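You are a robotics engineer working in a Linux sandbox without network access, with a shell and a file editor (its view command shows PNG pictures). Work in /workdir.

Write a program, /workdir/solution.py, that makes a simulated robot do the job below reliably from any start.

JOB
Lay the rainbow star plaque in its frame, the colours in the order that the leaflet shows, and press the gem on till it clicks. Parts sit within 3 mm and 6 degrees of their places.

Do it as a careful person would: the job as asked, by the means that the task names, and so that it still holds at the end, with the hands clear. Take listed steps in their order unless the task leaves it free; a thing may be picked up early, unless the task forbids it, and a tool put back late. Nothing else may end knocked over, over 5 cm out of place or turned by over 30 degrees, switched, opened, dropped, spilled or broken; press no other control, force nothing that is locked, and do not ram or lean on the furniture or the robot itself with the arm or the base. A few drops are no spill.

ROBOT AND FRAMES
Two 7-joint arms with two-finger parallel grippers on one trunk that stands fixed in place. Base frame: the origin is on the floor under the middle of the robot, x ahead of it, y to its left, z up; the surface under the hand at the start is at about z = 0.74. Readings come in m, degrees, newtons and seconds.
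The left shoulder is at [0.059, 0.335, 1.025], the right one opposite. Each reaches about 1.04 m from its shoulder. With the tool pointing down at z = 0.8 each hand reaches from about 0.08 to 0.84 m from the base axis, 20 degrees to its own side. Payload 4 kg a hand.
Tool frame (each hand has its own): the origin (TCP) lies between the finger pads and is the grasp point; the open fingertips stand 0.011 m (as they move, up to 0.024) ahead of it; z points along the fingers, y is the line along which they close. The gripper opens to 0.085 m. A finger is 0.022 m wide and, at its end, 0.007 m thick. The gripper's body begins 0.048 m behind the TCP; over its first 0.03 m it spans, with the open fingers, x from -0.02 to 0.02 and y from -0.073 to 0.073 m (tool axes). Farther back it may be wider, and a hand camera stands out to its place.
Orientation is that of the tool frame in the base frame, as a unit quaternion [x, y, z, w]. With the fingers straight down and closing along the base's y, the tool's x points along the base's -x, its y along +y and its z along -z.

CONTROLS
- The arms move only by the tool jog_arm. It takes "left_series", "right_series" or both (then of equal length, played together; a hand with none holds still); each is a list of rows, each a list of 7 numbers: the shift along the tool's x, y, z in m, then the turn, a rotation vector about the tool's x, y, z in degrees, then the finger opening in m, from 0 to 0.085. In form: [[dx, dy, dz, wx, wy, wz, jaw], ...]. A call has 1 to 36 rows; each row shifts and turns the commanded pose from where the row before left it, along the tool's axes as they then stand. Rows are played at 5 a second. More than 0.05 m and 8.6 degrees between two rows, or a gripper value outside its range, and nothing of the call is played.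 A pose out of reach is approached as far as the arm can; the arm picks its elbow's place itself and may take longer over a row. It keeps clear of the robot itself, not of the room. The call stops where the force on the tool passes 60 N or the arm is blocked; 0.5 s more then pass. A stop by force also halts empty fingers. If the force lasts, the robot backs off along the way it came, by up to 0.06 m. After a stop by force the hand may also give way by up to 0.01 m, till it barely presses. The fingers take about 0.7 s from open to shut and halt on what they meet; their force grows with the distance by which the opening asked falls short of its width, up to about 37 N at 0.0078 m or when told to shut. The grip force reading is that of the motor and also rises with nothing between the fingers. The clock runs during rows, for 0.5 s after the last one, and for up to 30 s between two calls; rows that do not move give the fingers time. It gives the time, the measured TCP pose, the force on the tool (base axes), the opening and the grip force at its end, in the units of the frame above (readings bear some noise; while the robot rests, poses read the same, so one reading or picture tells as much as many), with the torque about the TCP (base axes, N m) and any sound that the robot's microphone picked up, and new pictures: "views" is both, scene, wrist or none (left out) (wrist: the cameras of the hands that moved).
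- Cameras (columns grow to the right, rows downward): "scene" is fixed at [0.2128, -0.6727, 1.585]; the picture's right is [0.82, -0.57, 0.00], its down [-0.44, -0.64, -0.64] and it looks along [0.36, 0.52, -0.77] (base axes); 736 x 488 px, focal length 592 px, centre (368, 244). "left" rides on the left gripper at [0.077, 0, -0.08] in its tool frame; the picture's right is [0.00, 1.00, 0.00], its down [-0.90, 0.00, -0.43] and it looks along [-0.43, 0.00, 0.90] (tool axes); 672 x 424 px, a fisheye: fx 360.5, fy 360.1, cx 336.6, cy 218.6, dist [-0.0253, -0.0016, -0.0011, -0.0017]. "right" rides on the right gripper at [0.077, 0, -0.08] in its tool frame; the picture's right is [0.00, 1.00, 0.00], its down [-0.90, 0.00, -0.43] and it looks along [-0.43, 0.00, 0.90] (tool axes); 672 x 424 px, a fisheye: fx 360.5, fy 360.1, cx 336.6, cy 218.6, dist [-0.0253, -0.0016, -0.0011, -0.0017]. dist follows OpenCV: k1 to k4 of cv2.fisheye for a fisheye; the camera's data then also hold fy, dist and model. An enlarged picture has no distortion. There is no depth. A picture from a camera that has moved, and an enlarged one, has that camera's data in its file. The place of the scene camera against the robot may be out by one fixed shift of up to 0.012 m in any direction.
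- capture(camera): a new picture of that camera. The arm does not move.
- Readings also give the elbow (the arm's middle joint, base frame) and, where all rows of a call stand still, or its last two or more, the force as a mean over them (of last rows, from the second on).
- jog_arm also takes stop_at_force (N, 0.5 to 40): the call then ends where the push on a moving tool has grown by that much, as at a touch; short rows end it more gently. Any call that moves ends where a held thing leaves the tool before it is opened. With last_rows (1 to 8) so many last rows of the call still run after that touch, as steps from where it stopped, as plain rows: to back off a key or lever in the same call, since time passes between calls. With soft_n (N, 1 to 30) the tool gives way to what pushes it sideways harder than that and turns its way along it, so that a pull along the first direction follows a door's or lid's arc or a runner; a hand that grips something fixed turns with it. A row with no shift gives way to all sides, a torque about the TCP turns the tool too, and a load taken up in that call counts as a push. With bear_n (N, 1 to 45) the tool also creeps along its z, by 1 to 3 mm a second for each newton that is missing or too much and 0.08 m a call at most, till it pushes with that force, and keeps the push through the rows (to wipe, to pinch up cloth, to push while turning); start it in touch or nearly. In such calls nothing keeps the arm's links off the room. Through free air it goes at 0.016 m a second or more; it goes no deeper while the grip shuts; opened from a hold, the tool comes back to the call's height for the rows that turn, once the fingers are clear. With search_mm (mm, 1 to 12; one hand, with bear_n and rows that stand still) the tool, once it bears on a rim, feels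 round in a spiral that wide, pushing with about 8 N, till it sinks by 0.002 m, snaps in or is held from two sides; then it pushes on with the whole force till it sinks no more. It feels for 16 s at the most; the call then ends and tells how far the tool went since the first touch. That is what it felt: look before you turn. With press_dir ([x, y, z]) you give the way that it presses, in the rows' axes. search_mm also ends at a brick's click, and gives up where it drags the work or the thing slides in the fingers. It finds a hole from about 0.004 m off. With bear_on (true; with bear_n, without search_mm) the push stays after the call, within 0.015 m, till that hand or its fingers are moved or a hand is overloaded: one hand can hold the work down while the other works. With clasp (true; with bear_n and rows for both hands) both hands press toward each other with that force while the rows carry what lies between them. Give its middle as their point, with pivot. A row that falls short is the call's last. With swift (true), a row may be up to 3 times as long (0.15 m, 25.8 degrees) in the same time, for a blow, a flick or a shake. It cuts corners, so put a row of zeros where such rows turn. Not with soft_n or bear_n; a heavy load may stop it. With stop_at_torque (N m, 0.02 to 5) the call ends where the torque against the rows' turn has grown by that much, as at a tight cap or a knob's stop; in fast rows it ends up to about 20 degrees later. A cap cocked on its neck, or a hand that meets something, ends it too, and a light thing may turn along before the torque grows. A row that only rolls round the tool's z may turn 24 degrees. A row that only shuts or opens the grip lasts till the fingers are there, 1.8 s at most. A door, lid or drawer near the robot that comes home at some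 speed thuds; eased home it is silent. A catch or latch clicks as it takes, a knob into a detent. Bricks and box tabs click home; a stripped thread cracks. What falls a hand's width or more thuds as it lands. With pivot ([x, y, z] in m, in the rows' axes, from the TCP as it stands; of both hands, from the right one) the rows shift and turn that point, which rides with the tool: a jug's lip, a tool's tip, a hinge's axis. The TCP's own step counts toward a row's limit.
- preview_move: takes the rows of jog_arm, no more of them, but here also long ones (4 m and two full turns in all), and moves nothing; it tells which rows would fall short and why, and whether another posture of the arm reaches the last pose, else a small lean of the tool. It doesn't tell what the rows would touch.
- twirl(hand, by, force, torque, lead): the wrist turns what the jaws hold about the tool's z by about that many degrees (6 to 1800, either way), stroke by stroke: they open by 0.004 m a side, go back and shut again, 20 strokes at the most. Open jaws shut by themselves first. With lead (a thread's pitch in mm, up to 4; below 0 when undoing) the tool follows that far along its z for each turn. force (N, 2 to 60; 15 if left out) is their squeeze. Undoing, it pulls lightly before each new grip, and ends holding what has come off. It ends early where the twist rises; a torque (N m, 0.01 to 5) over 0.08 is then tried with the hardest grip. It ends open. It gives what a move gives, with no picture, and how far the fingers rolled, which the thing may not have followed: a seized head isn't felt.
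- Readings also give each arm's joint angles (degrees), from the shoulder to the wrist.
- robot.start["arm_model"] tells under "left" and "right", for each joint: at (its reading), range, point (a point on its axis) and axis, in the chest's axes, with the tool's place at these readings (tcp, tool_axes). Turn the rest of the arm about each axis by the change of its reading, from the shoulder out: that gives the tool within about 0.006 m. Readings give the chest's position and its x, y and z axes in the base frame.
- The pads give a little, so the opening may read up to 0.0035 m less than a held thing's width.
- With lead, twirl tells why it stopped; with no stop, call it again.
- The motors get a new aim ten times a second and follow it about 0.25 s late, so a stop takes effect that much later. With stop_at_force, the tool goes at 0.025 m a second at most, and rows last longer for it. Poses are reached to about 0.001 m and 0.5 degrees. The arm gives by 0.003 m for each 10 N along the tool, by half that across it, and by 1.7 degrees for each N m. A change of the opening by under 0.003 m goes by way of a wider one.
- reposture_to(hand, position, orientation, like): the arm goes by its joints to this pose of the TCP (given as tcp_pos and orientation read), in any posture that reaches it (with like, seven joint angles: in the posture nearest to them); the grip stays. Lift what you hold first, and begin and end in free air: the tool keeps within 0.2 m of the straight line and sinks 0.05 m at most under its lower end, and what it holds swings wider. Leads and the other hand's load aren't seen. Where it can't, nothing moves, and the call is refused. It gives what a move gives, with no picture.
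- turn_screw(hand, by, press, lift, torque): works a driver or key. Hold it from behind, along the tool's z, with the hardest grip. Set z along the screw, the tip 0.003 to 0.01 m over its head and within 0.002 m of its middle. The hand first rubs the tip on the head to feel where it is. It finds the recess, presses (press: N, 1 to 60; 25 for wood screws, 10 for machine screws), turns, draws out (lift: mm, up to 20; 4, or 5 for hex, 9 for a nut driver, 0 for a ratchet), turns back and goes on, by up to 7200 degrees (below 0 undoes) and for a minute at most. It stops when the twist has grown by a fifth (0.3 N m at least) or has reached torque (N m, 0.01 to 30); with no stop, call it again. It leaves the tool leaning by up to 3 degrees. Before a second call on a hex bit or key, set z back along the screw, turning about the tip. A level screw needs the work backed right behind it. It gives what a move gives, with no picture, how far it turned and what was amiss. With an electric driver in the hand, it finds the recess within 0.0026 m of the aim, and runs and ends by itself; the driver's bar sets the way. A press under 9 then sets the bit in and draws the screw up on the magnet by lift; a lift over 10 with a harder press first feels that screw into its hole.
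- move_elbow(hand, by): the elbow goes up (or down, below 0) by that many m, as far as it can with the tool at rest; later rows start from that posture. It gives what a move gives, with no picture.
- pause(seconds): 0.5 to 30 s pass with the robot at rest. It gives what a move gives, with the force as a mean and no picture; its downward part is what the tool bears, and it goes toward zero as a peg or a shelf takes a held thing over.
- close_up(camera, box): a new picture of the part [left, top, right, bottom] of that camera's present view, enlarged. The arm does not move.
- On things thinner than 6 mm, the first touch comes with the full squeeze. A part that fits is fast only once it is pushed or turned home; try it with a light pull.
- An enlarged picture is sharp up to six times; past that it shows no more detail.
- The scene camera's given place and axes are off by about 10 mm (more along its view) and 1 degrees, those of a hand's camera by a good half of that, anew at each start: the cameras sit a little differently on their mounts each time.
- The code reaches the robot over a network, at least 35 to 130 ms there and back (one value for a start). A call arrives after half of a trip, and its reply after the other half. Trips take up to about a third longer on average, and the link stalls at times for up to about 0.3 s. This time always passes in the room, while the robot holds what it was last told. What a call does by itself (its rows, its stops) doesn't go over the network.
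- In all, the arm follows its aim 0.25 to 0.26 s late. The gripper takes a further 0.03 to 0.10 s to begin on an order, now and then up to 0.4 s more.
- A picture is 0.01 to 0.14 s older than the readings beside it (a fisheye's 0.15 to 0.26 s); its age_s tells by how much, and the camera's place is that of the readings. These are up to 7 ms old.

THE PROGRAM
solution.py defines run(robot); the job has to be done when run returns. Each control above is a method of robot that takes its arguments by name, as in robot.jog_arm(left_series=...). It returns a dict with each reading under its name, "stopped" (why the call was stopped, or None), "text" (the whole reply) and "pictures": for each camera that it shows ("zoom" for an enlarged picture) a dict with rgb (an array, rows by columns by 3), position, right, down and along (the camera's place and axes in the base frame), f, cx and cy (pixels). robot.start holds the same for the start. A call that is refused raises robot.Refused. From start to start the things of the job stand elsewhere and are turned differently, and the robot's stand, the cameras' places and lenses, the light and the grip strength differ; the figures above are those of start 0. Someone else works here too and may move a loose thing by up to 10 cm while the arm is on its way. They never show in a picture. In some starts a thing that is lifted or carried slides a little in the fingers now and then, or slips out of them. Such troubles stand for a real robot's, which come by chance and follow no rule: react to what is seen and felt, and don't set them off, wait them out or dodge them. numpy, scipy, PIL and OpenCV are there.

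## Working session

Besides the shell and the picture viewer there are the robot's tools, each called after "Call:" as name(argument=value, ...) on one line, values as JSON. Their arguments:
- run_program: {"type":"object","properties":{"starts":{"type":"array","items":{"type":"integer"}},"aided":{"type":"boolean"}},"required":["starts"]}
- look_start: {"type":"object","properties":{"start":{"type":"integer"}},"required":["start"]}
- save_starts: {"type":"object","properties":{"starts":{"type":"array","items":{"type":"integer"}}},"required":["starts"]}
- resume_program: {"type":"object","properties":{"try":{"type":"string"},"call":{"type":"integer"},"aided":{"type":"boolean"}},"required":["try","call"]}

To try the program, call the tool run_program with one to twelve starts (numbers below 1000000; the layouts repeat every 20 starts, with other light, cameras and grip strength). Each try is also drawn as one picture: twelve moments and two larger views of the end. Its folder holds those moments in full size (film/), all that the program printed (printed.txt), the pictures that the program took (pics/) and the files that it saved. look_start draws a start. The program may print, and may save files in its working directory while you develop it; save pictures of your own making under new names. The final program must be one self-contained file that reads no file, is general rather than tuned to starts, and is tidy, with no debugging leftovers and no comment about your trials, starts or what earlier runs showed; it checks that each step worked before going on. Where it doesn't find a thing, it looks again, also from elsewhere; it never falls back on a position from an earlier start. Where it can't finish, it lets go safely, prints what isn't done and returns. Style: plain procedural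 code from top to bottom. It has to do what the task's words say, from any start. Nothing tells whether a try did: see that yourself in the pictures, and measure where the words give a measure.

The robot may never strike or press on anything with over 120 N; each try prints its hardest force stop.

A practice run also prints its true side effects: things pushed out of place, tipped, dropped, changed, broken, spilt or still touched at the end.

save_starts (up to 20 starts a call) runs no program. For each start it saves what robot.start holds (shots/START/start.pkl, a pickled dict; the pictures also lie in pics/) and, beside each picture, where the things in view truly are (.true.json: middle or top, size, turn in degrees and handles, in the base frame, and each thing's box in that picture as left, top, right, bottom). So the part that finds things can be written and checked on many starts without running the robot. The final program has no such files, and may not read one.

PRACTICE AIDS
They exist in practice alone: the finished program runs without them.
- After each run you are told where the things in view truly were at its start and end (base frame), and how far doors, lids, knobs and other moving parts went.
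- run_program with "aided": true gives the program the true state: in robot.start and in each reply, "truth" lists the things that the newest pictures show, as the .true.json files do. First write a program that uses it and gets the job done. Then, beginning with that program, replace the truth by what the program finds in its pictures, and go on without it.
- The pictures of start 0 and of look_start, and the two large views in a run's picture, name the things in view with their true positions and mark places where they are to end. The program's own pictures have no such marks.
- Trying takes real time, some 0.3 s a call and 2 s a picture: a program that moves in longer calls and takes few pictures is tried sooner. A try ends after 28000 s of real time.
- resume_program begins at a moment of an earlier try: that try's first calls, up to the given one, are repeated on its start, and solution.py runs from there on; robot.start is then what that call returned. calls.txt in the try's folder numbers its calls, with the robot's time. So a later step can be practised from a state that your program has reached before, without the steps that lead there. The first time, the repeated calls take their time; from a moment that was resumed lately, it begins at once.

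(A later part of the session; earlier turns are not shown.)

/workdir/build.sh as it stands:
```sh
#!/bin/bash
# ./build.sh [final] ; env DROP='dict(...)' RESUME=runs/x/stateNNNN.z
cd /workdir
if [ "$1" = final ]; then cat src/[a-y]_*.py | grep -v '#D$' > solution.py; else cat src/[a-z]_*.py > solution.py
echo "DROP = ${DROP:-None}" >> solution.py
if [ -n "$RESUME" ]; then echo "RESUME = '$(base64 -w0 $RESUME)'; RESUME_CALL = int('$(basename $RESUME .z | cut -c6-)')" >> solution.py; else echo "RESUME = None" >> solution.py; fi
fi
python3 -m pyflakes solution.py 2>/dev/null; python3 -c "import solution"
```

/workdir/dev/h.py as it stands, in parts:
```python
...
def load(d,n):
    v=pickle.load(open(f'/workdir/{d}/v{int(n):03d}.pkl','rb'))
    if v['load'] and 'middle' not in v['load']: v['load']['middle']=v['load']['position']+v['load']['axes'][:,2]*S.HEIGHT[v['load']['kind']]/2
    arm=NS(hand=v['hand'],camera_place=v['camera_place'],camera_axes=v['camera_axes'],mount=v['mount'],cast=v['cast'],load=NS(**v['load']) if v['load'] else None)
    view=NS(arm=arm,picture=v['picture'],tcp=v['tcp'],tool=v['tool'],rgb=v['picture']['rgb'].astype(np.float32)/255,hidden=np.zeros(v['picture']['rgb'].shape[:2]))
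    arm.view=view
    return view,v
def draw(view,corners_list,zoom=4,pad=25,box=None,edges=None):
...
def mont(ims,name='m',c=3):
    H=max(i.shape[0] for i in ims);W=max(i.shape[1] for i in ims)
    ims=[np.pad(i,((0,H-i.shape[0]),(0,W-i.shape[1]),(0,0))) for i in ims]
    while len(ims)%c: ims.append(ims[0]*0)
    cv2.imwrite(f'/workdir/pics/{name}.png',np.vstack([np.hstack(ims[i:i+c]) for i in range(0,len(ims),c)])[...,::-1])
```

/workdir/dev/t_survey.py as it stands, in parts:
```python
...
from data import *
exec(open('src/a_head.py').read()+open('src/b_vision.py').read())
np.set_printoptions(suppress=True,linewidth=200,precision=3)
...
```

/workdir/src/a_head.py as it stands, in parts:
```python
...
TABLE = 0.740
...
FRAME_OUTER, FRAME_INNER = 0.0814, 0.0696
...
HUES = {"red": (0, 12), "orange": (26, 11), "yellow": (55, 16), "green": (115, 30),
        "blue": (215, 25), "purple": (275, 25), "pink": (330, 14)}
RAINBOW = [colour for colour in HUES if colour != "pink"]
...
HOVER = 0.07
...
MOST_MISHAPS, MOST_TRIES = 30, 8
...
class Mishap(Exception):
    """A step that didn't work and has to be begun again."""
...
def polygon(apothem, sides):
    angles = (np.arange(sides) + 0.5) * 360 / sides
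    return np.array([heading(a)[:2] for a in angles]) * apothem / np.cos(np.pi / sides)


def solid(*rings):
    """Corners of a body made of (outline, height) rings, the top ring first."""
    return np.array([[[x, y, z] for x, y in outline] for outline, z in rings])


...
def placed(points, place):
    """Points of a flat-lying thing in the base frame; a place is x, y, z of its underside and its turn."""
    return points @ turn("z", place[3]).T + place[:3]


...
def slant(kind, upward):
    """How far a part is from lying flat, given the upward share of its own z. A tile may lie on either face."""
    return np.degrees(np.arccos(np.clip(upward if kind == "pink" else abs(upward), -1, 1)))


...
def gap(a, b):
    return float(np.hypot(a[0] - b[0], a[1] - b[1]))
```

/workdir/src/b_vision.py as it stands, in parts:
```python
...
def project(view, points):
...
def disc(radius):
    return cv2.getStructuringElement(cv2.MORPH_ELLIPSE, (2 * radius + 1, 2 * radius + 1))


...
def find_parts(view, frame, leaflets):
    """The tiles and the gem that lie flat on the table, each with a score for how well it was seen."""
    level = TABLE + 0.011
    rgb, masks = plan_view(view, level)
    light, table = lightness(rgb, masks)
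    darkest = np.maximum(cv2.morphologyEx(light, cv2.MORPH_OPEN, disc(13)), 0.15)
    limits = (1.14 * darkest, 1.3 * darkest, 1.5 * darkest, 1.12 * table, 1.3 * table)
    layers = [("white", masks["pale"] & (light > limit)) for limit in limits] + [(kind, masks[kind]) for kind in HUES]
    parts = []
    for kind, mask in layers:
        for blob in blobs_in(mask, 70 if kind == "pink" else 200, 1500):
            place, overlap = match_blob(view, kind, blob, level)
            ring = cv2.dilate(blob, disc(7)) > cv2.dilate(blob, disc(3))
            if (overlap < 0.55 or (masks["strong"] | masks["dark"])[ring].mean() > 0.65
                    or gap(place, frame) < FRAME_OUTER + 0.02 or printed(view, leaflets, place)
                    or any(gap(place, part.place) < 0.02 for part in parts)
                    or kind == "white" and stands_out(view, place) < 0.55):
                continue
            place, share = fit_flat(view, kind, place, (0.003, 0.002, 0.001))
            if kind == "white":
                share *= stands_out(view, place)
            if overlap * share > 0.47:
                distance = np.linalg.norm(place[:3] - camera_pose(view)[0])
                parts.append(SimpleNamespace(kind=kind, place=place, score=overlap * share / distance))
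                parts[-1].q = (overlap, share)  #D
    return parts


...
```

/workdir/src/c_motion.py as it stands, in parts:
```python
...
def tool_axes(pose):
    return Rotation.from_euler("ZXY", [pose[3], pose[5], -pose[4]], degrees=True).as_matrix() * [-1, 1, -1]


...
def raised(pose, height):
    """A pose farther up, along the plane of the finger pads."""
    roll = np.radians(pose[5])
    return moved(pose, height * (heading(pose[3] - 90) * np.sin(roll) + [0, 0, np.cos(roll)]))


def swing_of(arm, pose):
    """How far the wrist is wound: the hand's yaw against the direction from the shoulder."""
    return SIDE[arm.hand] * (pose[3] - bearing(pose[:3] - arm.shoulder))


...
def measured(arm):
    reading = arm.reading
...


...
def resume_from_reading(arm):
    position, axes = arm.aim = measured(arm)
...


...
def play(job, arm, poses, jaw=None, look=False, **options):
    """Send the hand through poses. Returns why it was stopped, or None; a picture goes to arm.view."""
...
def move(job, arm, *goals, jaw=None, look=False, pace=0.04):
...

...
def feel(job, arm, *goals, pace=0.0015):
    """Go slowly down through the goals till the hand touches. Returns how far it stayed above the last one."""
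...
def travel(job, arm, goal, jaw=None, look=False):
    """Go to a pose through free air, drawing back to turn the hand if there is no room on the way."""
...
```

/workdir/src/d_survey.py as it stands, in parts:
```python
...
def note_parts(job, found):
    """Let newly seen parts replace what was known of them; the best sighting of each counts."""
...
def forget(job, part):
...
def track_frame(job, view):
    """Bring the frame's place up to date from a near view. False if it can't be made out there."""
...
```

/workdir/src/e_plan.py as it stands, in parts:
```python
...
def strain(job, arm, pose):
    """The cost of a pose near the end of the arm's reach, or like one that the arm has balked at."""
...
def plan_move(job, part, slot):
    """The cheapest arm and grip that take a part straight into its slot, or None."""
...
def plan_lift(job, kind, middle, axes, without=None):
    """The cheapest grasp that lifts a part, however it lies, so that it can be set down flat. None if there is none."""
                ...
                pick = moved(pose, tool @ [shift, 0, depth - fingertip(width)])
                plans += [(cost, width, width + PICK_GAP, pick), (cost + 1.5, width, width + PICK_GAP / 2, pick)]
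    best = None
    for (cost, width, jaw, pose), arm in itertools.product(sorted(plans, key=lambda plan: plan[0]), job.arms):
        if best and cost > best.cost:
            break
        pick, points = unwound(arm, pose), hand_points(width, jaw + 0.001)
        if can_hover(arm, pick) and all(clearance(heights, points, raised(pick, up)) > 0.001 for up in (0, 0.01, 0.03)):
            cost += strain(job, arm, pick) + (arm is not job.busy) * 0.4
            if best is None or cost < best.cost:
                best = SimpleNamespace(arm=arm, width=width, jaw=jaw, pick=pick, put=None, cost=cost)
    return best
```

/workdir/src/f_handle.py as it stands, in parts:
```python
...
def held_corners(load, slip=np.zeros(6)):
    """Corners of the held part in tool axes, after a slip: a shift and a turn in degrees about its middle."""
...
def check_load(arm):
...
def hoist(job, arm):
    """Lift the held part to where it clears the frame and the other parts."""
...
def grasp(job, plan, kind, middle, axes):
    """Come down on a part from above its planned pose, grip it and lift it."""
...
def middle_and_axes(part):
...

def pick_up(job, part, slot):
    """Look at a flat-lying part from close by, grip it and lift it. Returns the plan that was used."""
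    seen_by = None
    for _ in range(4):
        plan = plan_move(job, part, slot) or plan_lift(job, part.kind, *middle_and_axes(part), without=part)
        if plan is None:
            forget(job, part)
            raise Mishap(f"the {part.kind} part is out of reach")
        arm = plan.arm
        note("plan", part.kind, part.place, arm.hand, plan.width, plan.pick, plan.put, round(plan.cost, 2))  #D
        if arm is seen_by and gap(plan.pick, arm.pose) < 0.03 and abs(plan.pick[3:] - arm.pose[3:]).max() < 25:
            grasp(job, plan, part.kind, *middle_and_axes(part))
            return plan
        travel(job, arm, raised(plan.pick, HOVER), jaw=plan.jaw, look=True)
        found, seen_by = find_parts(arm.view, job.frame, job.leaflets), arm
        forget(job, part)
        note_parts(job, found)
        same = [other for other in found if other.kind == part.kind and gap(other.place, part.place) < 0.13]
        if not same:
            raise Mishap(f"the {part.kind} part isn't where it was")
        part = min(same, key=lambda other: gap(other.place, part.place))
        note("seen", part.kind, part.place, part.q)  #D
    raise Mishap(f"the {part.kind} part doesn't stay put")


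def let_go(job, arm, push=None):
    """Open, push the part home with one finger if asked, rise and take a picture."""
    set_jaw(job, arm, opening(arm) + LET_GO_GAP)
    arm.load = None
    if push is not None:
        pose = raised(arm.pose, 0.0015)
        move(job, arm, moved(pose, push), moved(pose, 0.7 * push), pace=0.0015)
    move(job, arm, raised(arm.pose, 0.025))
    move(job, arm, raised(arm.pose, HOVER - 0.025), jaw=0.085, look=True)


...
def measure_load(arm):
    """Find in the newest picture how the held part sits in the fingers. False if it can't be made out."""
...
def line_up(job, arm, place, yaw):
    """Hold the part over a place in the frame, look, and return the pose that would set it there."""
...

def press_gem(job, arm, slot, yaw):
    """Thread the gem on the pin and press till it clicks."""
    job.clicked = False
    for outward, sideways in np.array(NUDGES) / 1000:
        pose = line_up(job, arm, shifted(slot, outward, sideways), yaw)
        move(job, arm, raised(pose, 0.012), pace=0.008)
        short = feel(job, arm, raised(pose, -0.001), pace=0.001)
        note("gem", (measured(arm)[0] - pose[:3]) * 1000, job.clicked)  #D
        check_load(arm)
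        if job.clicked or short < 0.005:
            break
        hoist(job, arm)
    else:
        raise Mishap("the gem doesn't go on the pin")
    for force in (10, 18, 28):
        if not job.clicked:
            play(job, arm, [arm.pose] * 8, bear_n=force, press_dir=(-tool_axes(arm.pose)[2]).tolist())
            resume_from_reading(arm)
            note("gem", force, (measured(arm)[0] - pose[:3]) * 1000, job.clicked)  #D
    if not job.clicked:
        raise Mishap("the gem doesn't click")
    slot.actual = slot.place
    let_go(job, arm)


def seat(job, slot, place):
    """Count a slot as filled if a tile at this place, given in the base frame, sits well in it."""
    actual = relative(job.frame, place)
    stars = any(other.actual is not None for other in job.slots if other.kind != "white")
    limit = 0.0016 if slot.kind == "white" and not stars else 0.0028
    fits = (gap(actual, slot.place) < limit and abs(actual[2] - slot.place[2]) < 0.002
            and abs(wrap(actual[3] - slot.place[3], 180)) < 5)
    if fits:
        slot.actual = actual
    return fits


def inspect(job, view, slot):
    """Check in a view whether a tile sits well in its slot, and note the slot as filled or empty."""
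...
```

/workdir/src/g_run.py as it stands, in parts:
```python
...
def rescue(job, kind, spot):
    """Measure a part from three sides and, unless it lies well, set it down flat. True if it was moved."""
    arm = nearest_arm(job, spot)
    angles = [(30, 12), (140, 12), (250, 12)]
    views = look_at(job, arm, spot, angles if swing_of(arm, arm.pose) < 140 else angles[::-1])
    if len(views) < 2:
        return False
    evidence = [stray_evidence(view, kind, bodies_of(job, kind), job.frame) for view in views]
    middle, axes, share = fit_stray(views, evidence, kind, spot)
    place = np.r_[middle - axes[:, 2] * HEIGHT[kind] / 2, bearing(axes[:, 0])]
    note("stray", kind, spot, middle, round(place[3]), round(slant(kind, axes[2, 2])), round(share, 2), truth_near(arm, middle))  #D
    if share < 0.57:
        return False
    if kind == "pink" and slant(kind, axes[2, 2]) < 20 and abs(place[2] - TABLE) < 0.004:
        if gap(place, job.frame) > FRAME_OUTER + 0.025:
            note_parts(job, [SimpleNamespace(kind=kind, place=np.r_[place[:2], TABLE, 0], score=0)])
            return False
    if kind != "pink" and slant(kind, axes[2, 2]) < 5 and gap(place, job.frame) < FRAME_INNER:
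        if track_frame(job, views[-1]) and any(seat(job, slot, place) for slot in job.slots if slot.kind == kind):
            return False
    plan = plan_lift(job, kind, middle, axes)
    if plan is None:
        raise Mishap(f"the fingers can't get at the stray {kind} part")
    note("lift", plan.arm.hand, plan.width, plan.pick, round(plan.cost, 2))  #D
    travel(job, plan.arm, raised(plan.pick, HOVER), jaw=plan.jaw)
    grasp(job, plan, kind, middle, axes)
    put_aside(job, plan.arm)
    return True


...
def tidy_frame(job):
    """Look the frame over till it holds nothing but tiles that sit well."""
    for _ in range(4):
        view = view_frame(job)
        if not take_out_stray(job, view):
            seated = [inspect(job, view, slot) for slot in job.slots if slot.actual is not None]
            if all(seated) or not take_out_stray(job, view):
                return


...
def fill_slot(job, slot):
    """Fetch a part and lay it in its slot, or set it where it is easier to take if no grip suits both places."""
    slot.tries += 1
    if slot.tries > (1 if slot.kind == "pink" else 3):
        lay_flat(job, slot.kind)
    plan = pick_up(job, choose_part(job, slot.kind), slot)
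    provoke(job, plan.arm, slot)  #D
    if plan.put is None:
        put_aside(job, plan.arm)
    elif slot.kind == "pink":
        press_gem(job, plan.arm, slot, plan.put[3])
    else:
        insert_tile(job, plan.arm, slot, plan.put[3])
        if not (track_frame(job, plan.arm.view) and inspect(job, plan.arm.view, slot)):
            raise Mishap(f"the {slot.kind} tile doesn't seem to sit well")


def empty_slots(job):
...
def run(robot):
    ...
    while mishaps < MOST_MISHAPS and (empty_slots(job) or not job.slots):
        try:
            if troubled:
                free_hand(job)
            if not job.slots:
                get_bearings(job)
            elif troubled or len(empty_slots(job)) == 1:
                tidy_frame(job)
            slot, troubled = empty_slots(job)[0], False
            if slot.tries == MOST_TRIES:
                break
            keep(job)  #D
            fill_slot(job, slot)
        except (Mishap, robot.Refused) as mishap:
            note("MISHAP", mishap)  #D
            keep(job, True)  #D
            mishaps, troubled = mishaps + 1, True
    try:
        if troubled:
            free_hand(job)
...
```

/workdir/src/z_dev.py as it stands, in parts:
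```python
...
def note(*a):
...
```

```bash
cd /workdir && grep "^\[\(3[0-5][0-9]\) " runs/016_start8/log.txt | grep -E "load|gem|VIEW|gripped" | sed 's/mv l//' | cut -c1-170 | tail -42; cd dev; cat > t_x.py <<'E'
from h import *
S.note=lambda *a:None
ims=[]
import glob
last=len(glob.glob('/workdir/runs/016_start8/v*.pkl'))
for n in (96,104,108,last-1):
    view,v=load('runs/016_start8',n)
    if v['load']:
        S.measure_load(view.arm)
        c=S.held_corners(view.arm.load)@view.tool.T+view.tcp
        pin=S.placed(S.solid((S.polygon(.002,8),.038),(S.polygon(.002,8),.031)),v['frame'])
        px=S.project(view,c.mean((0,1))).astype(int)
        ims.append(draw(view,[c,pin],zoom=4,box=(px[0]-80,px[1]-70,px[0]+80,px[1]+50)))
        print(n,c.mean((0,1)),[t for t in v['truth'] if 'gem' in t['name'] or 'frame' in t['name']],v['frame'])
    else: ims.append(view.picture['rgb'])
mont(ims,c=2)
E
python3 t_x.py
```

```text
[300 1105]    [  0.696   0.096   0.812 202.275  -0.112   0.   ] [-1.8  0.8  0.4] [-0.  -0.   0.2] w 0.0247 F [0.5, 0.9, -0.2] j7 -37.4 ez 1.214  VIEW103 
[300 1105] load [-0.303 -0.339  0.365 -0.01   0.601 -0.001] 0.83
[302 1109] gem [0.685 0.355 5.736] False
[304 1112]    [  0.697   0.096   0.812 202.17    0.489   0.   ] [ 0.7  0.2 -0.2] [-0.1 -0.3 -0.3] w 0.0247 F [-0.1, 0.0, 0.4] j7 -36.9 ez 1.2084  VIEW104 
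[304 1112] load [-0.326 -0.051  0.423  0.002  0.069  0.001] 0.86
[306 1116] gem [ 0.321 -0.186  5.017] False
[308 1119]    [  0.697   0.096   0.813 202.167   0.558   0.   ] [0.7 0.  0.1] [0.3 0.1 0.2] w 0.0247 F [0.8, -0.6, -0.1] j7 -37.6 ez 1.2077  VIEW105 
[308 1119] load [-0.09   0.078  0.129 -0.003  0.213  0.004] 0.89
[310 1123] gem [0.999 0.139 4.992] False
[312 1126]    [  0.697   0.097   0.813 202.198   0.772   0.   ] [0.5 0.1 1. ] [0.1 0.2 0.2] w 0.0247 F [-0.9, 0.2, 0.5] j7 -37.4 ez 1.2057  VIEW106 
[312 1126] load [-0.006 -0.05  -0.033 -0.015 -0.891  0.006] 0.88
[314 1130] gem [ 0.315 -0.067  4.814] False
[316 1133]    [  0.697   0.095   0.813 202.165  -0.119   0.   ] [ 0.2 -0.3  0.5] [ 0.   0.2 -0.2] w 0.0247 F [0.0, -0.2, 0.2] j7 -37.3 ez 1.2098  VIEW107 
[316 1133] load [-0.026 -0.005  0.033  0.001 -0.388 -0.001] 0.89
[318 1138] gem [-0.039  0.169  4.978] False
[320 1141]    [  0.698   0.096   0.813 202.171  -0.507   0.   ] [-0.1  0.1  0.4] [-0.2 -0.1 -0.2] w 0.0247 F [0.7, -1.0, -0.3] j7 -37.2 ez 1.2148  VIEW108 
[320 1141] load [-0.018  0.01   0.042 -0.001 -0.043  0.007] 0.85
[322 1145] gem [0.562 0.128 5.535] False
[324 1148]    [  0.697   0.097   0.813 202.173  -0.55    0.   ] [ 0.4 -0.4 -0.5] [-0.2 -0.1  0.3] w 0.0247 F [-1.0, 0.4, 0.3] j7 -37.6 ez 1.21  VIEW109 
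[324 1148] load [-0.056  0.014  0.05  -0.005 -0.028  0.006] 0.86
[326 1152] gem [ 0.21  -0.198  5.084] False
[328 1155]    [  0.697   0.095   0.813 202.2    -0.578   0.   ] [ 0.3  0.3 -0.6] [-0.2 -0.   0.3] w 0.0247 F [-0.6, -0.1, -0.6] j7 -37.8 ez 1.214  VIEW110 
[328 1155] load [-0.029 -0.115  0.023  0.007 -0.004  0.006] 0.85
[330 1159] gem [0.128 0.893 4.66 ] False
[331 1160] MISHAP the gem doesn't go on the pin
[339 1175]    [  0.511   0.04    0.836 196.645   0.      0.   ] [ 0.1 -0.2 -0.1] [0.1 0.1 0.1] w 0.0848 F [0.0, 0.7, 0.6] j7 -42.6 ez 1.3335  VIEW111 
[343 1190]    [ 0.697  0.096  0.882 -0.594  0.     0.   ] [-1.2 -1.   0.6] [-0.  -0.1  0.3] w 0.0848 F [0.0, -0.6, 0.2] j7 149.3 ez 1.2145  VIEW112 
[344 1196]    [ 0.484  0.042  0.873 -3.29  12.     0.   ] [-0.2 -1.5  0.3] [ 0.1 -0.1  0.1] w 0.0848 F [-0.5, 0.0, 0.1] j7 114.5 ez 1.3663  VIEW113 
[345 1201]    [  0.519   0.015   0.873 106.71   12.      0.   ] [-0.1  0.9  0.5] [-0.   0.1 -0.2] w 0.0848 F [-0.6, 0.3, 0.4] j7 29.9 ez 1.2995  VIEW114 
[346 1205]    [  0.532   0.056   0.873 216.71   12.      0.   ] [-0.4  1.1  0. ] [-0.2  0.  -0.1] w 0.0848 F [-0.2, 0.2, 0.2] j7 -50.1 ez 1.321  VIEW115 
[347 1235]    [  0.511   0.04    0.836 210.      0.      0.   ] [0.1 0.8 1.1] [ 0.1 -0.2  0. ] w 0.0393 F [0.0, 0.2, 0.9] j7 -53.5 ez 1.3355  VIEW116 
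[350 1242] gripped 0.0255 20.0
[352 1247]    [  0.697   0.096   0.812 202.282  -0.221   0.   ] [0.  0.5 0.7] [0.1 0.2 0.2] w 0.0249 F [0.5, -0.4, 0.5] j7 -38.1 ez 1.2093  VIEW117 
[352 1247] load [ 0.019 -0.379  0.258  0.002  1.036 -0.008] 0.83
[354 1252] gem [-0.212 -0.045 -0.045] True
[357 1257]    [  0.697   0.096   0.867 202.141   0.815   0.   ] [-0.2  1.   0.1] [-0.1 -0.1 -0.1] w 0.0853 F [-0.1, 0.4, -0.5] j7 -38.0 ez 1.2255  VIEW118 
104 [0.697 0.096 0.794] [{'name': 'plaque frame', 'centre': [0.696, 0.096, 0.759], 'size': [0.188, 0.163, 0.038], 'yaw': -98.0, 'tilt': 0, 'foot_top_z': [0.74, 0.778]}, {'name': 'centre gem', 'centre': [0.697, 0.096, 0.794], 'size': [0.026, 0.026, 0.016], 'yaw': -95.0, 'tilt': 1, 'foot_top_z': [0.786, 0.802]}] [ 0.696  0.096  0.74  -7.829]
108 [0.697 0.096 0.795] [{'name': 'plaque frame', 'centre': [0.696, 0.096, 0.759], 'size': [0.188, 0.163, 0.038], 'yaw': -98.0, 'tilt': 0, 'foot_top_z': [0.74, 0.778]}, {'name': 'centre gem', 'centre': [0.698, 0.096, 0.795], 'size': [0.026, 0.026, 0.016], 'yaw': -95.0, 'tilt': 1, 'foot_top_z': [0.787, 0.804]}] [ 0.696  0.096  0.74  -7.837]
117 [0.696 0.097 0.795] [{'name': 'plaque frame', 'centre': [0.696, 0.096, 0.759], 'size': [0.188, 0.163, 0.038], 'yaw': -98.0, 'tilt': 0, 'foot_top_z': [0.74, 0.778]}, {'name': 'centre gem', 'centre': [0.696, 0.096, 0.795], 'size': [0.026, 0.026, 0.016], 'yaw': -96.0, 'tilt': 0, 'foot_top_z': [0.787, 0.803]}] [ 0.696  0.096  0.74  -7.718]
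```

View /workdir/pics/m.png

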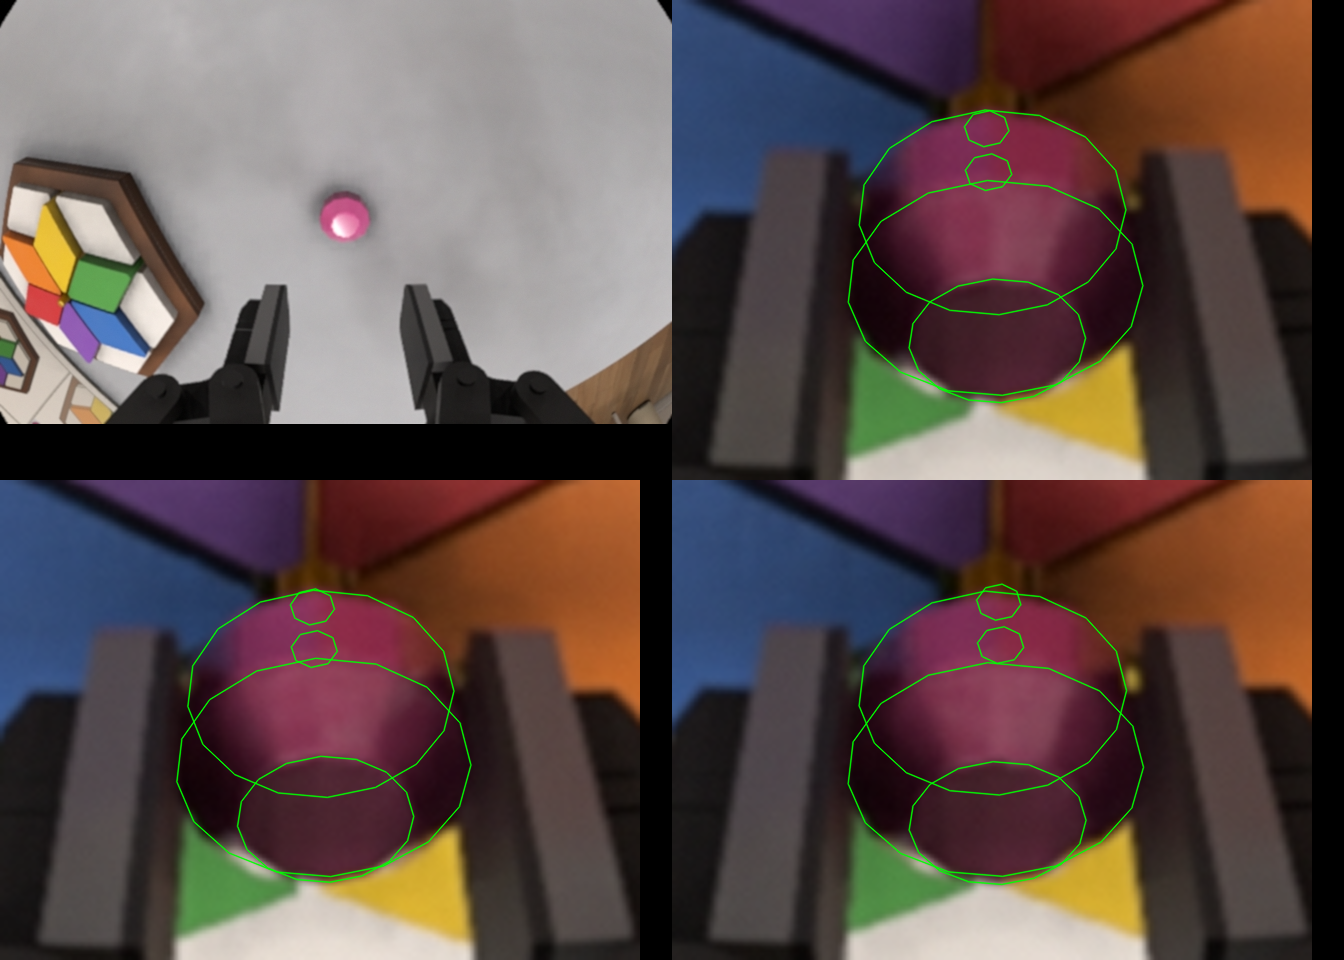

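```bash
cd /workdir && sed -n '300,304p' runs/016_start8/calls.txt | cut -c1-200; cat > solution.py <<'E'
def run(robot):
    print(robot.start["left_tcp_pos"], robot.start["text"][-400:])
    r = robot.jog_arm(left_series=[[0,0,0,0,0,0,0]]*4, bear_n=10, search_mm=3, views="wrist")
    print(r["left_tcp_pos"], r["t"], r["stopped"])
    print("\n".join(l for l in r["text"].split("\n") if not l.startswith(("right","chest"))))
    print([t for t in r["truth"] if "gem" in t["name"] or "frame" in t["name"]])
E
```

```text
300 1104.7 s jog_arm
301 1106.0 s jog_arm
302 1108.7 s jog_arm
303 1110.3 s jog_arm
304 1111.8 s jog_arm
```

Call:
resume_program(try="016_start8", call=306, aided=true)

```text
start 8: the program ran to its end; ended at 1119 s after 1 calls; force stops 0; side effects: sp gem is still touched; picture: runs/017_start8/film.png
truly, at the start (base frame, m): plaque frame middle [0.694, 0.097, 0.759], turned -98.0 degrees; low diamond tile middle [0.444, 0.166, 0.746], turned -14.0 degrees; tall diamond tile middle [0.485, 0.264, 0.75], turned -86.0 degrees; low diamond tile middle [0.443, 0.062, 0.746], turned 99.0 degrees; tall diamond tile middle [0.565, -0.225, 0.75], turned -37.0 degrees; low diamond tile middle [0.59, 0.365, 0.746], turned -91.0 degrees; tall diamond tile middle [0.609, 0.26, 0.75], turned -145.0 degrees; low diamond tile middle [0.702, -0.098, 0.746], turned 97.0 degrees; tall diamond tile middle [0.858, -0.252, 0.75], turned 179.0 degrees; low diamond tile middle [0.389, -0.008, 0.746], turned 178.0 degrees; tall diamond tile middle [0.744, 0.334, 0.75], turned -115.0 degrees; low diamond tile middle [0.772, -0.176, 0.746], turned -68.0 degrees; tall diamond tile middle [0.555, -0.047, 0.75], turned -99.0 degrees; centre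 gem middle [0.515, 0.136, 0.748], turned -93.0 degrees; faceted bead middle [0.559, 0.474, 0.76], turned -90.0 degrees; large bead middle [0.609, 0.474, 0.763], turned -90.0 degrees
truly, at the end (base frame, m): plaque frame middle [0.697, 0.096, 0.759], turned -97.0 degrees; low diamond tile middle [0.689, 0.036, 0.756], turned -7.0 degrees; tall diamond tile middle [0.732, 0.091, 0.76], turned -8.0 degrees; low diamond tile middle [0.745, 0.059, 0.756], turned 53.0 degrees; tall diamond tile middle [0.711, 0.063, 0.76], turned -68.0 degrees; low diamond tile middle [0.641, 0.072, 0.756], turned -67.0 degrees; tall diamond tile middle [0.675, 0.067, 0.76], turned -127.0 degrees; low diamond tile middle [0.752, 0.119, 0.756], turned 112.0 degrees; tall diamond tile middle [0.661, 0.1, 0.76], turned 172.0 degrees; low diamond tile middle [0.704, 0.156, 0.756], turned 173.0 degrees; tall diamond tile middle [0.683, 0.129, 0.76], turned -68.0 degrees; low diamond tile middle [0.648, 0.133, 0.756], turned 53.0 degrees; tall diamond tile middle [0.719, 0.124, 0.76], turned -128.0 degrees; centre gem middle [0.697, 0.096, 0.779], turned -91.0 degrees; leaflet middle [0.911, 0.097, 0.873], turned -89.0 degrees; thumb nut middle [0.534, -0.365, 0.745], turned -90.0 degrees
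[0.6975, 0.0959, 0.8031]  -42.3, 101.9, 3.6, 74.1, 157.1]
right_elbow: [0.0763, -0.3594, 1.4436]
left joints allow a turn about the tool's z of: [230.0, -150.0]
chest position: [0.0, -0.0002, 1.0249]
chest axes: [[1.0, 0.0, 0.0], [0.0, 1.0, 0.0], [0.0, 0.0, 1.0]]
stopped in row 12 (left hand): the force on the tool changed by as much as was asked; the commanded pose now lies on the row's line, as far along as the tool got
[0.6968, 0.0959, 0.7964] 1118.8 stopped in row 4 (left hand): it sank and bears again, or is held from two sides; the commanded pose is now the measured one
t: 1118.8
left_tcp_pos: [0.6968, 0.0959, 0.7964]
left_orientation: [0.981, 0.193, 0.005, 0.003]
left_force: [0.4, -0.1, 0.1]
left_mean force: [-1.61, 1.02, 5.67]
left_moment: [0.02, -0.08, -0.01]
left_gripper_width: 0.0246
left_gripper_force: 20.0
left_joint angles: [24.2, 64.0, 12.4, 45.5, -11.8, 70.7, -37.1]
left_elbow: [0.4044, 0.1821, 1.2091]
left joints allow a turn about the tool's z of: [230.0, -150.0]
the left tool went since the first touch: [-0.001, 0.0, -0.006]
heard: snap
stopped in row 4 (left hand): it sank and bears again, or is held from two sides; the commanded pose is now the measured one
[{'name': 'plaque frame', 'centre': [0.697, 0.096, 0.759], 'size': [0.188, 0.163, 0.038], 'yaw': -97.0, 'tilt': 0, 'foot_top_z': [0.74, 0.778]}, {'name': 'centre gem', 'centre': [0.697, 0.096, 0.779], 'size': [0.026, 0.026, 0.016], 'yaw': -91.0, 'tilt': 0, 'foot_top_z': [0.771, 0.787]}]
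```

```bash
cd /workdir && python3 - <<'E'
p='src/f_handle.py'; s=open(p).read()
old=s[s.index("def press_gem("):s.index("def seat(")]
new='''def press_gem(job, arm, slot, yaw):
    """Thread the gem on the pin, feeling round for it if need be, and press till it clicks."""
    for _ in range(3):
        pose = line_up(job, arm, slot.place, yaw)
        move(job, arm, raised(pose, 0.012), pace=0.008)
        feel(job, arm, raised(pose, -0.001), pace=0.001)
        note("gem", (measured(arm)[0] - pose[:3]) * 1000, job.clicked)  #D
        for force in (10, 18, 28):
            short = measured(arm)[0][2] - pose[2]
            if job.clicked or arm.load is None or short > (0.009 if force == 10 else 0.003):
                break
            search = {"search_mm": 3} if short > 0.003 else {}
            play(job, arm, [arm.pose] * 8, bear_n=force, press_dir=(-tool_axes(arm.pose)[2]).tolist(), **search)
            resume_from_reading(arm)
            note("gem", force, (measured(arm)[0] - pose[:3]) * 1000, job.clicked)  #D
        if job.clicked:
            slot.actual = slot.place
            let_go(job, arm)
            return
        check_load(arm)
        hoist(job, arm)
    raise Mishap("the gem doesn't click on")


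'''
s=s.replace(old,new)
s=s.replace("limit = 0.0016 if","limit = 0.002 if")
old=s[s.index("def pick_up("):s.index("def let_go(")]
new='''def pick_up(job, part, slot):
    """Look at a flat-lying part from close by, grip it and lift it. Returns the plan that was used."""
    seen_by = None
    for looks in itertools.count():
        plan = plan_move(job, part, slot) or plan_lift(job, part.kind, *middle_and_axes(part), without=part)
        if plan is None:
            forget(job, part)
            raise Mishap(f"the {part.kind} part is out of reach")
        arm = plan.arm
        note("plan", part.kind, part.place, arm.hand, plan.width, plan.pick, plan.put, round(plan.cost, 2))  #D
        above = arm is seen_by and gap(plan.pick, arm.pose) < 0.03 and abs(plan.pick[3:] - arm.pose[3:]).max() < 25
        if not above:
            travel(job, arm, raised(plan.pick, HOVER), jaw=plan.jaw, look=True)
        if above or looks == 3:
            grasp(job, plan, part.kind, *middle_and_axes(part))
            return plan
        found, seen_by = find_parts(arm.view, job.frame, job.leaflets), arm
        forget(job, part)
        note_parts(job, found)
        same = [other for other in found if other.kind == part.kind and gap(other.place, part.place) < 0.13]
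        if not same:
            raise Mishap(f"the {part.kind} part isn't where it was")
        part = min(same, key=lambda other: gap(other.place, part.place))
        note("seen", part.kind, part.place, part.q)  #D


'''
s=s.replace(old,new)
open(p,'w').write(s)
p='src/e_plan.py'; s=open(p).read()
s=s.replace('''            cost += strain(job, arm, pick) + (arm is not job.busy) * 0.4
''','''            winding = abs(swing_of(arm, pick) - swing_of(arm, arm.pose))
            cost += strain(job, arm, pick) + (arm is not job.busy) * 0.4 + winding / 200
''')
open(p,'w').write(s)
p='src/b_vision.py'; s=open(p).read()
s=s.replace('''    layers = [("white", masks["pale"] & (light > limit)) for limit in limits] + [(kind, masks[kind]) for kind in HUES]
''','''    layers = [("white", masks["pale"] & (light > limit)) for limit in limits]
    layers += [(colour, masks[colour]) for colour in RAINBOW]
    layers.append(("pink", cv2.morphologyEx(masks["pink"].astype(np.uint8), cv2.MORPH_CLOSE, disc(5))))
''')
open(p,'w').write(s)
p='src/g_run.py'; s=open(p).read()
old=s[s.index('    if kind == "pink" and slant(kind, axes[2, 2]) < 20'):s.index("    plan = plan_lift(job, kind, middle, axes)\n")]
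new='''    if kind == "pink" and slant(kind, axes[2, 2]) < 20:
        if job.clicked and gap(place, job.frame) < 0.004:
            job.slots[-1].actual = job.slots[-1].place
            return False
        if abs(place[2] - TABLE) < 0.004 and gap(place, job.frame) > FRAME_OUTER + 0.025:
            note_parts(job, [SimpleNamespace(kind=kind, place=np.r_[place[:2], TABLE, 0], score=0)])
            return False
    if kind != "pink" and slant(kind, axes[2, 2]) < 5 and gap(place, job.frame) < FRAME_INNER:
        if track_frame(job, views[-1]) and any(seat(job, slot, place) for slot in job.slots if slot.kind == kind):
            return False
'''
s=s.replace(old,new)
s=s.replace('''    slot.tries += 1
    if slot.tries''','''    slot.tries, job.clicked = slot.tries + 1, False
    if slot.tries''')
s=s.replace('''            slot, troubled = empty_slots(job)[0], False
            if slot.tries == MOST_TRIES:
                break
''','''            slot, troubled = next(iter(empty_slots(job)), None), False
            if slot is None or slot.tries == MOST_TRIES:
                break
''')
s=s.replace('''            seated = [inspect(job, view, slot) for slot in job.slots if slot.actual is not None]''','''            seated = [inspect(job, view, slot) for slot in job.slots[:-1] if slot.actual is not None]''')
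open(p,'w').write(s)
E
./build.sh; cd dev; python3 - <<'E'
from h import *
S.note=lambda *a:None
view,v=load('runs/016_start8',96)
print([(p.kind,p.place.round(4),p.q) for p in S.find_parts(view,v['frame'],v['leaflets'])])
E
cd ..; python3 dev/t_survey.py 2>&1 | tail -25 | cut -c1-200
```

```text
[('pink', array([0.515, 0.136, 0.74 , 7.453]), (np.float32(0.87857145), 0.7672413793103449))]
21 n 13 worst [(0.82, 'pi'), (0.89, 'wh'), (0.89, 'wh')] FALSE []  missed [] 17.8
25 n 13 worst [(0.76, 'wh'), (0.8, 'wh'), (0.83, 'pi')] FALSE []  missed [] 17.7
27 n 13 worst [(0.87, 'wh'), (0.89, 'pi'), (0.89, 'wh')] FALSE []  missed [] 16.2
28 n 13 worst [(0.79, 'wh'), (0.82, 'wh'), (0.83, 'wh')] FALSE []  missed [] 13.5
29 n 13 worst [(0.83, 'pi'), (0.86, 'wh'), (0.88, 'wh')] FALSE []  missed [] 15.2
32 n 13 worst [(0.79, 'pi'), (0.79, 'wh'), (0.9, 'gr')] FALSE []  missed [] 13.0
34 n 13 worst [(0.83, 'pi'), (0.84, 'gr'), (0.86, 'wh')] FALSE []  missed [] 12.9
35 n 13 worst [(0.83, 'wh'), (0.84, 'pi'), (0.9, 'gr')] FALSE []  missed [] 15.0
38 n 13 worst [(0.74, 'wh'), (0.77, 'pi'), (0.88, 'wh')] FALSE []  missed [] 18.1
39 n 13 worst [(0.82, 'wh'), (0.85, 'wh'), (0.9, 'gr')] FALSE []  missed [] 16.6
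```

```bash
cd /workdir && DROP='dict(p=0.6,radius=0.095,lean=25,seed=2)' ./build.sh && tail -3 solution.py
```

```text
            raise Mishap("PROVOKED " + slot.kind)
DROP = dict(p=0.6,radius=0.095,lean=25,seed=2)
RESUME = None
```

Call:
run_program(starts=[16,17,2,3], aided=true)

```text
start 16: the program ran to its end; ended at 1714 s after 406 calls; force stops 0; side effects: none; picture: runs/018_start16/film.png
truly, at the start (base frame, m): plaque frame middle [0.606, -0.059, 0.759], turned -90.0 degrees; low diamond tile middle [0.514, 0.084, 0.746], turned -35.0 degrees; tall diamond tile middle [0.609, 0.253, 0.75], turned 176.0 degrees; low diamond tile middle [0.4, 0.078, 0.746], turned 100.0 degrees; tall diamond tile middle [0.732, -0.389, 0.75], turned -79.0 degrees; low diamond tile middle [0.554, 0.183, 0.746], turned -10.0 degrees; tall diamond tile middle [0.47, 0.183, 0.75], turned 64.0 degrees; low diamond tile middle [0.446, -0.156, 0.746], turned -108.0 degrees; tall diamond tile middle [0.649, -0.249, 0.75], turned -110.0 degrees; low diamond tile middle [0.48, -0.249, 0.746], turned -108.0 degrees; tall diamond tile middle [0.669, 0.164, 0.75], turned 23.0 degrees; low diamond tile middle [0.559, -0.322, 0.746], turned 92.0 degrees; tall diamond tile middle [0.336, -0.271, 0.75], turned 41.0 degrees; centre gem middle [0.556, -0.246, 0.748], turned 77.0 degrees; faceted bead middle [0.509, 0.324, 0.76], turned -90.0 degrees; large bead middle [0.559, 0.324, 0.763], turned -90.0 degrees
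truly, at the end (base frame, m): plaque frame middle [0.607, -0.063, 0.759], turned -87.0 degrees; low diamond tile middle [0.657, -0.031, 0.756], turned -57.0 degrees; tall diamond tile middle [0.609, 0.253, 0.75], turned 176.0 degrees; low diamond tile middle [0.609, -0.123, 0.756], turned 3.0 degrees; tall diamond tile middle [0.732, -0.389, 0.75], turned -79.0 degrees; low diamond tile middle [0.553, -0.035, 0.756], turned 63.0 degrees; tall diamond tile middle [0.47, 0.183, 0.75], turned 64.0 degrees; low diamond tile middle [0.66, -0.09, 0.756], turned 63.0 degrees; tall diamond tile middle [0.649, -0.249, 0.75], turned -110.0 degrees; low diamond tile middle [0.556, -0.095, 0.756], turned -57.0 degrees; tall diamond tile middle [0.669, 0.164, 0.75], turned 23.0 degrees; low diamond tile middle [0.624, -0.096, 0.764], turned 110.0 degrees; tall diamond tile middle [0.336, -0.271, 0.75], turned 41.0 degrees; centre gem middle [0.556, -0.246, 0.748], turned 77.0 degrees; round bead middle [0.509, 0.376, 0.76], turned -90.0 degrees; faceted bead middle [0.509, 0.324, 0.76], turned -90.0 degrees
Not done: still missing from the frame are white tile, red tile, orange tile, yellow tile, green tile, blue tile, purple tile, gem.

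start 17: the program ran to its end; ended at 1378 s after 410 calls; force stops 0; side effects: none; picture: runs/018_start17/film.png
truly, at the start (base frame, m): plaque frame middle [0.664, 0.02, 0.759], turned -90.0 degrees; low diamond tile middle [0.728, 0.181, 0.746], turned 165.0 degrees; tall diamond tile middle [0.569, 0.221, 0.75], turned -87.0 degrees; low diamond tile middle [0.432, 0.219, 0.746], turned 26.0 degrees; tall diamond tile middle [0.751, -0.189, 0.75], turned -90.0 degrees; low diamond tile middle [0.389, 0.017, 0.746], turned 134.0 degrees; tall diamond tile middle [0.567, 0.306, 0.75], turned -33.0 degrees; low diamond tile middle [0.512, -0.07, 0.746], turned -136.0 degrees; tall diamond tile middle [0.775, -0.329, 0.75], turned -76.0 degrees; low diamond tile middle [0.678, -0.247, 0.746], turned 168.0 degrees; tall diamond tile middle [0.789, 0.263, 0.75], turned -106.0 degrees; low diamond tile middle [0.428, -0.201, 0.746], turned -96.0 degrees; tall diamond tile middle [0.525, 0.014, 0.75], turned -170.0 degrees; centre gem middle [0.588, -0.128, 0.748], turned -141.0 degrees; letter k block middle [0.634, -0.355, 0.753], turned -90.0 degrees; thumb nut middle [0.534, -0.415, 0.745], turned -90.0 degrees
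truly, at the end (base frame, m): plaque frame middle [0.666, 0.015, 0.759], turned -90.0 degrees; low diamond tile middle [0.719, 0.046, 0.756], turned 120.0 degrees; tall diamond tile middle [0.702, 0.015, 0.76], turned 0.0 degrees; low diamond tile middle [0.614, 0.045, 0.756], turned 60.0 degrees; tall diamond tile middle [0.685, -0.015, 0.76], turned -60.0 degrees; low diamond tile middle [0.667, -0.045, 0.756], turned -180.0 degrees; tall diamond tile middle [0.648, -0.016, 0.76], turned 60.0 degrees; low diamond tile middle [0.719, -0.015, 0.756], turned 60.0 degrees; tall diamond tile middle [0.63, 0.015, 0.76], turned 0.0 degrees; low diamond tile middle [0.614, -0.015, 0.756], turned 120.0 degrees; tall diamond tile middle [0.648, 0.045, 0.76], turned -60.0 degrees; low diamond tile middle [0.666, 0.076, 0.756], turned 0.0 degrees; tall diamond tile middle [0.684, 0.046, 0.76], turned -119.0 degrees; centre gem middle [0.666, 0.015, 0.779], turned -139.0 degrees; thumb nut middle [0.534, -0.415, 0.745], turned -90.0 degrees; letter a block middle [0.604, -0.42, 0.753], turned -93.0 degrees
Done: all twelve tiles lie in the frame and the gem has clicked on.

start 2: the program ran to its end; ended at 1700 s after 410 calls; force stops 0; side effects: none; picture: runs/018_start2/film.png
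truly, at the start (base frame, m): plaque frame middle [0.629, -0.036, 0.759], turned -98.0 degrees; low diamond tile middle [0.399, 0.088, 0.746], turned 139.0 degrees; tall diamond tile middle [0.611, 0.164, 0.75], turned -102.0 degrees; low diamond tile middle [0.681, 0.154, 0.746], turned -91.0 degrees; tall diamond tile middle [0.523, -0.289, 0.75], turned -92.0 degrees; low diamond tile middle [0.355, 0.169, 0.746], turned 179.0 degrees; tall diamond tile middle [0.521, 0.19, 0.75], turned -26.0 degrees; low diamond tile middle [0.39, -0.038, 0.746], turned 73.0 degrees; tall diamond tile middle [0.715, -0.335, 0.75], turned 125.0 degrees; low diamond tile middle [0.468, -0.186, 0.746], turned -136.0 degrees; tall diamond tile middle [0.621, 0.298, 0.75], turned -41.0 degrees; low diamond tile middle [0.629, -0.343, 0.746], turned 127.0 degrees; tall diamond tile middle [0.481, -0.079, 0.75], turned -153.0 degrees; centre gem middle [0.469, 0.084, 0.748], turned 172.0 degrees; faceted bead middle [0.509, 0.374, 0.76], turned -90.0 degrees; large bead middle [0.559, 0.374, 0.763], turned -90.0 degrees
truly, at the end (base frame, m): plaque frame middle [0.628, -0.039, 0.759], turned -99.0 degrees; low diamond tile middle [0.571, -0.06, 0.756], turned -69.0 degrees; tall diamond tile middle [0.611, 0.164, 0.75], turned -102.0 degrees; low diamond tile middle [0.684, -0.018, 0.756], turned -69.0 degrees; tall diamond tile middle [0.523, -0.289, 0.75], turned -92.0 degrees; low diamond tile middle [0.621, -0.072, 0.765], turned 136.0 degrees; tall diamond tile middle [0.521, 0.19, 0.75], turned -26.0 degrees; low diamond tile middle [0.618, -0.098, 0.756], turned -10.0 degrees; tall diamond tile middle [0.715, -0.335, 0.75], turned 125.0 degrees; low diamond tile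 middle [0.674, -0.077, 0.756], turned -130.0 degrees; tall diamond tile middle [0.621, 0.298, 0.75], turned -41.0 degrees; low diamond tile middle [0.581, -0.001, 0.756], turned -129.0 degrees; tall diamond tile middle [0.481, -0.079, 0.75], turned -153.0 degrees; centre gem middle [0.469, 0.084, 0.748], turned 172.0 degrees; faceted bead middle [0.509, 0.374, 0.76], turned -90.0 degrees; round bead middle [0.509, 0.426, 0.76], turned -90.0 degrees
Not done: still missing from the frame are white tile, red tile, orange tile, yellow tile, green tile, blue tile, purple tile, gem.

start 3: the program ran to its end; ended at 1556 s after 462 calls; force stops 0; side effects: none; picture: runs/018_start3/film.png
truly, at the start (base frame, m): plaque frame middle [0.614, 0.07, 0.759], turned -90.0 degrees; low diamond tile middle [0.44, 0.111, 0.746], turned -90.0 degrees; tall diamond tile middle [0.538, 0.235, 0.75], turned -130.0 degrees; low diamond tile middle [0.65, 0.271, 0.746], turned -22.0 degrees; tall diamond tile middle [0.433, 0.004, 0.75], turned -171.0 degrees; low diamond tile middle [0.329, 0.168, 0.746], turned -64.0 degrees; tall diamond tile middle [0.513, 0.345, 0.75], turned 118.0 degrees; low diamond tile middle [0.641, -0.071, 0.746], turned 8.0 degrees; tall diamond tile middle [0.694, -0.155, 0.75], turned -101.0 degrees; low diamond tile middle [0.439, -0.08, 0.746], turned -143.0 degrees; tall diamond tile middle [0.657, 0.394, 0.75], turned 13.0 degrees; low diamond tile middle [0.63, -0.244, 0.746], turned -85.0 degrees; tall diamond tile middle [0.469, -0.183, 0.75], turned -175.0 degrees; centre gem middle [0.63, 0.207, 0.748], turned 68.0 degrees; faceted bead middle [0.509, 0.474, 0.76], turned -90.0 degrees; large bead middle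 [0.559, 0.474, 0.763], turned -90.0 degrees
truly, at the end (base frame, m): plaque frame middle [0.615, 0.074, 0.759], turned -90.0 degrees; low diamond tile middle [0.615, 0.135, 0.756], turned 180.0 degrees; tall diamond tile middle [0.651, 0.074, 0.76], turned -180.0 degrees; low diamond tile middle [0.667, 0.044, 0.756], turned -120.0 degrees; tall diamond tile middle [0.633, 0.043, 0.76], turned -60.0 degrees; low diamond tile middle [0.562, 0.044, 0.756], turned -60.0 degrees; tall diamond tile middle [0.597, 0.043, 0.76], turned 59.0 degrees; low diamond tile middle [0.667, 0.104, 0.756], turned -60.0 degrees; tall diamond tile middle [0.579, 0.075, 0.76], turned 0.0 degrees; low diamond tile middle [0.614, 0.014, 0.756], turned 180.0 degrees; tall diamond tile middle [0.597, 0.106, 0.76], turned -61.0 degrees; low diamond tile middle [0.563, 0.105, 0.756], turned 60.0 degrees; tall diamond tile middle [0.633, 0.105, 0.76], turned -120.0 degrees; centre gem middle [0.615, 0.074, 0.779], turned 71.0 degrees; thumb nut middle [0.484, -0.365, 0.745], turned -90.0 degrees; letter a block middle [0.554, -0.37, 0.753], turned -93.0 degrees
Done: all twelve tiles lie in the frame and the gem has clicked on.
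```

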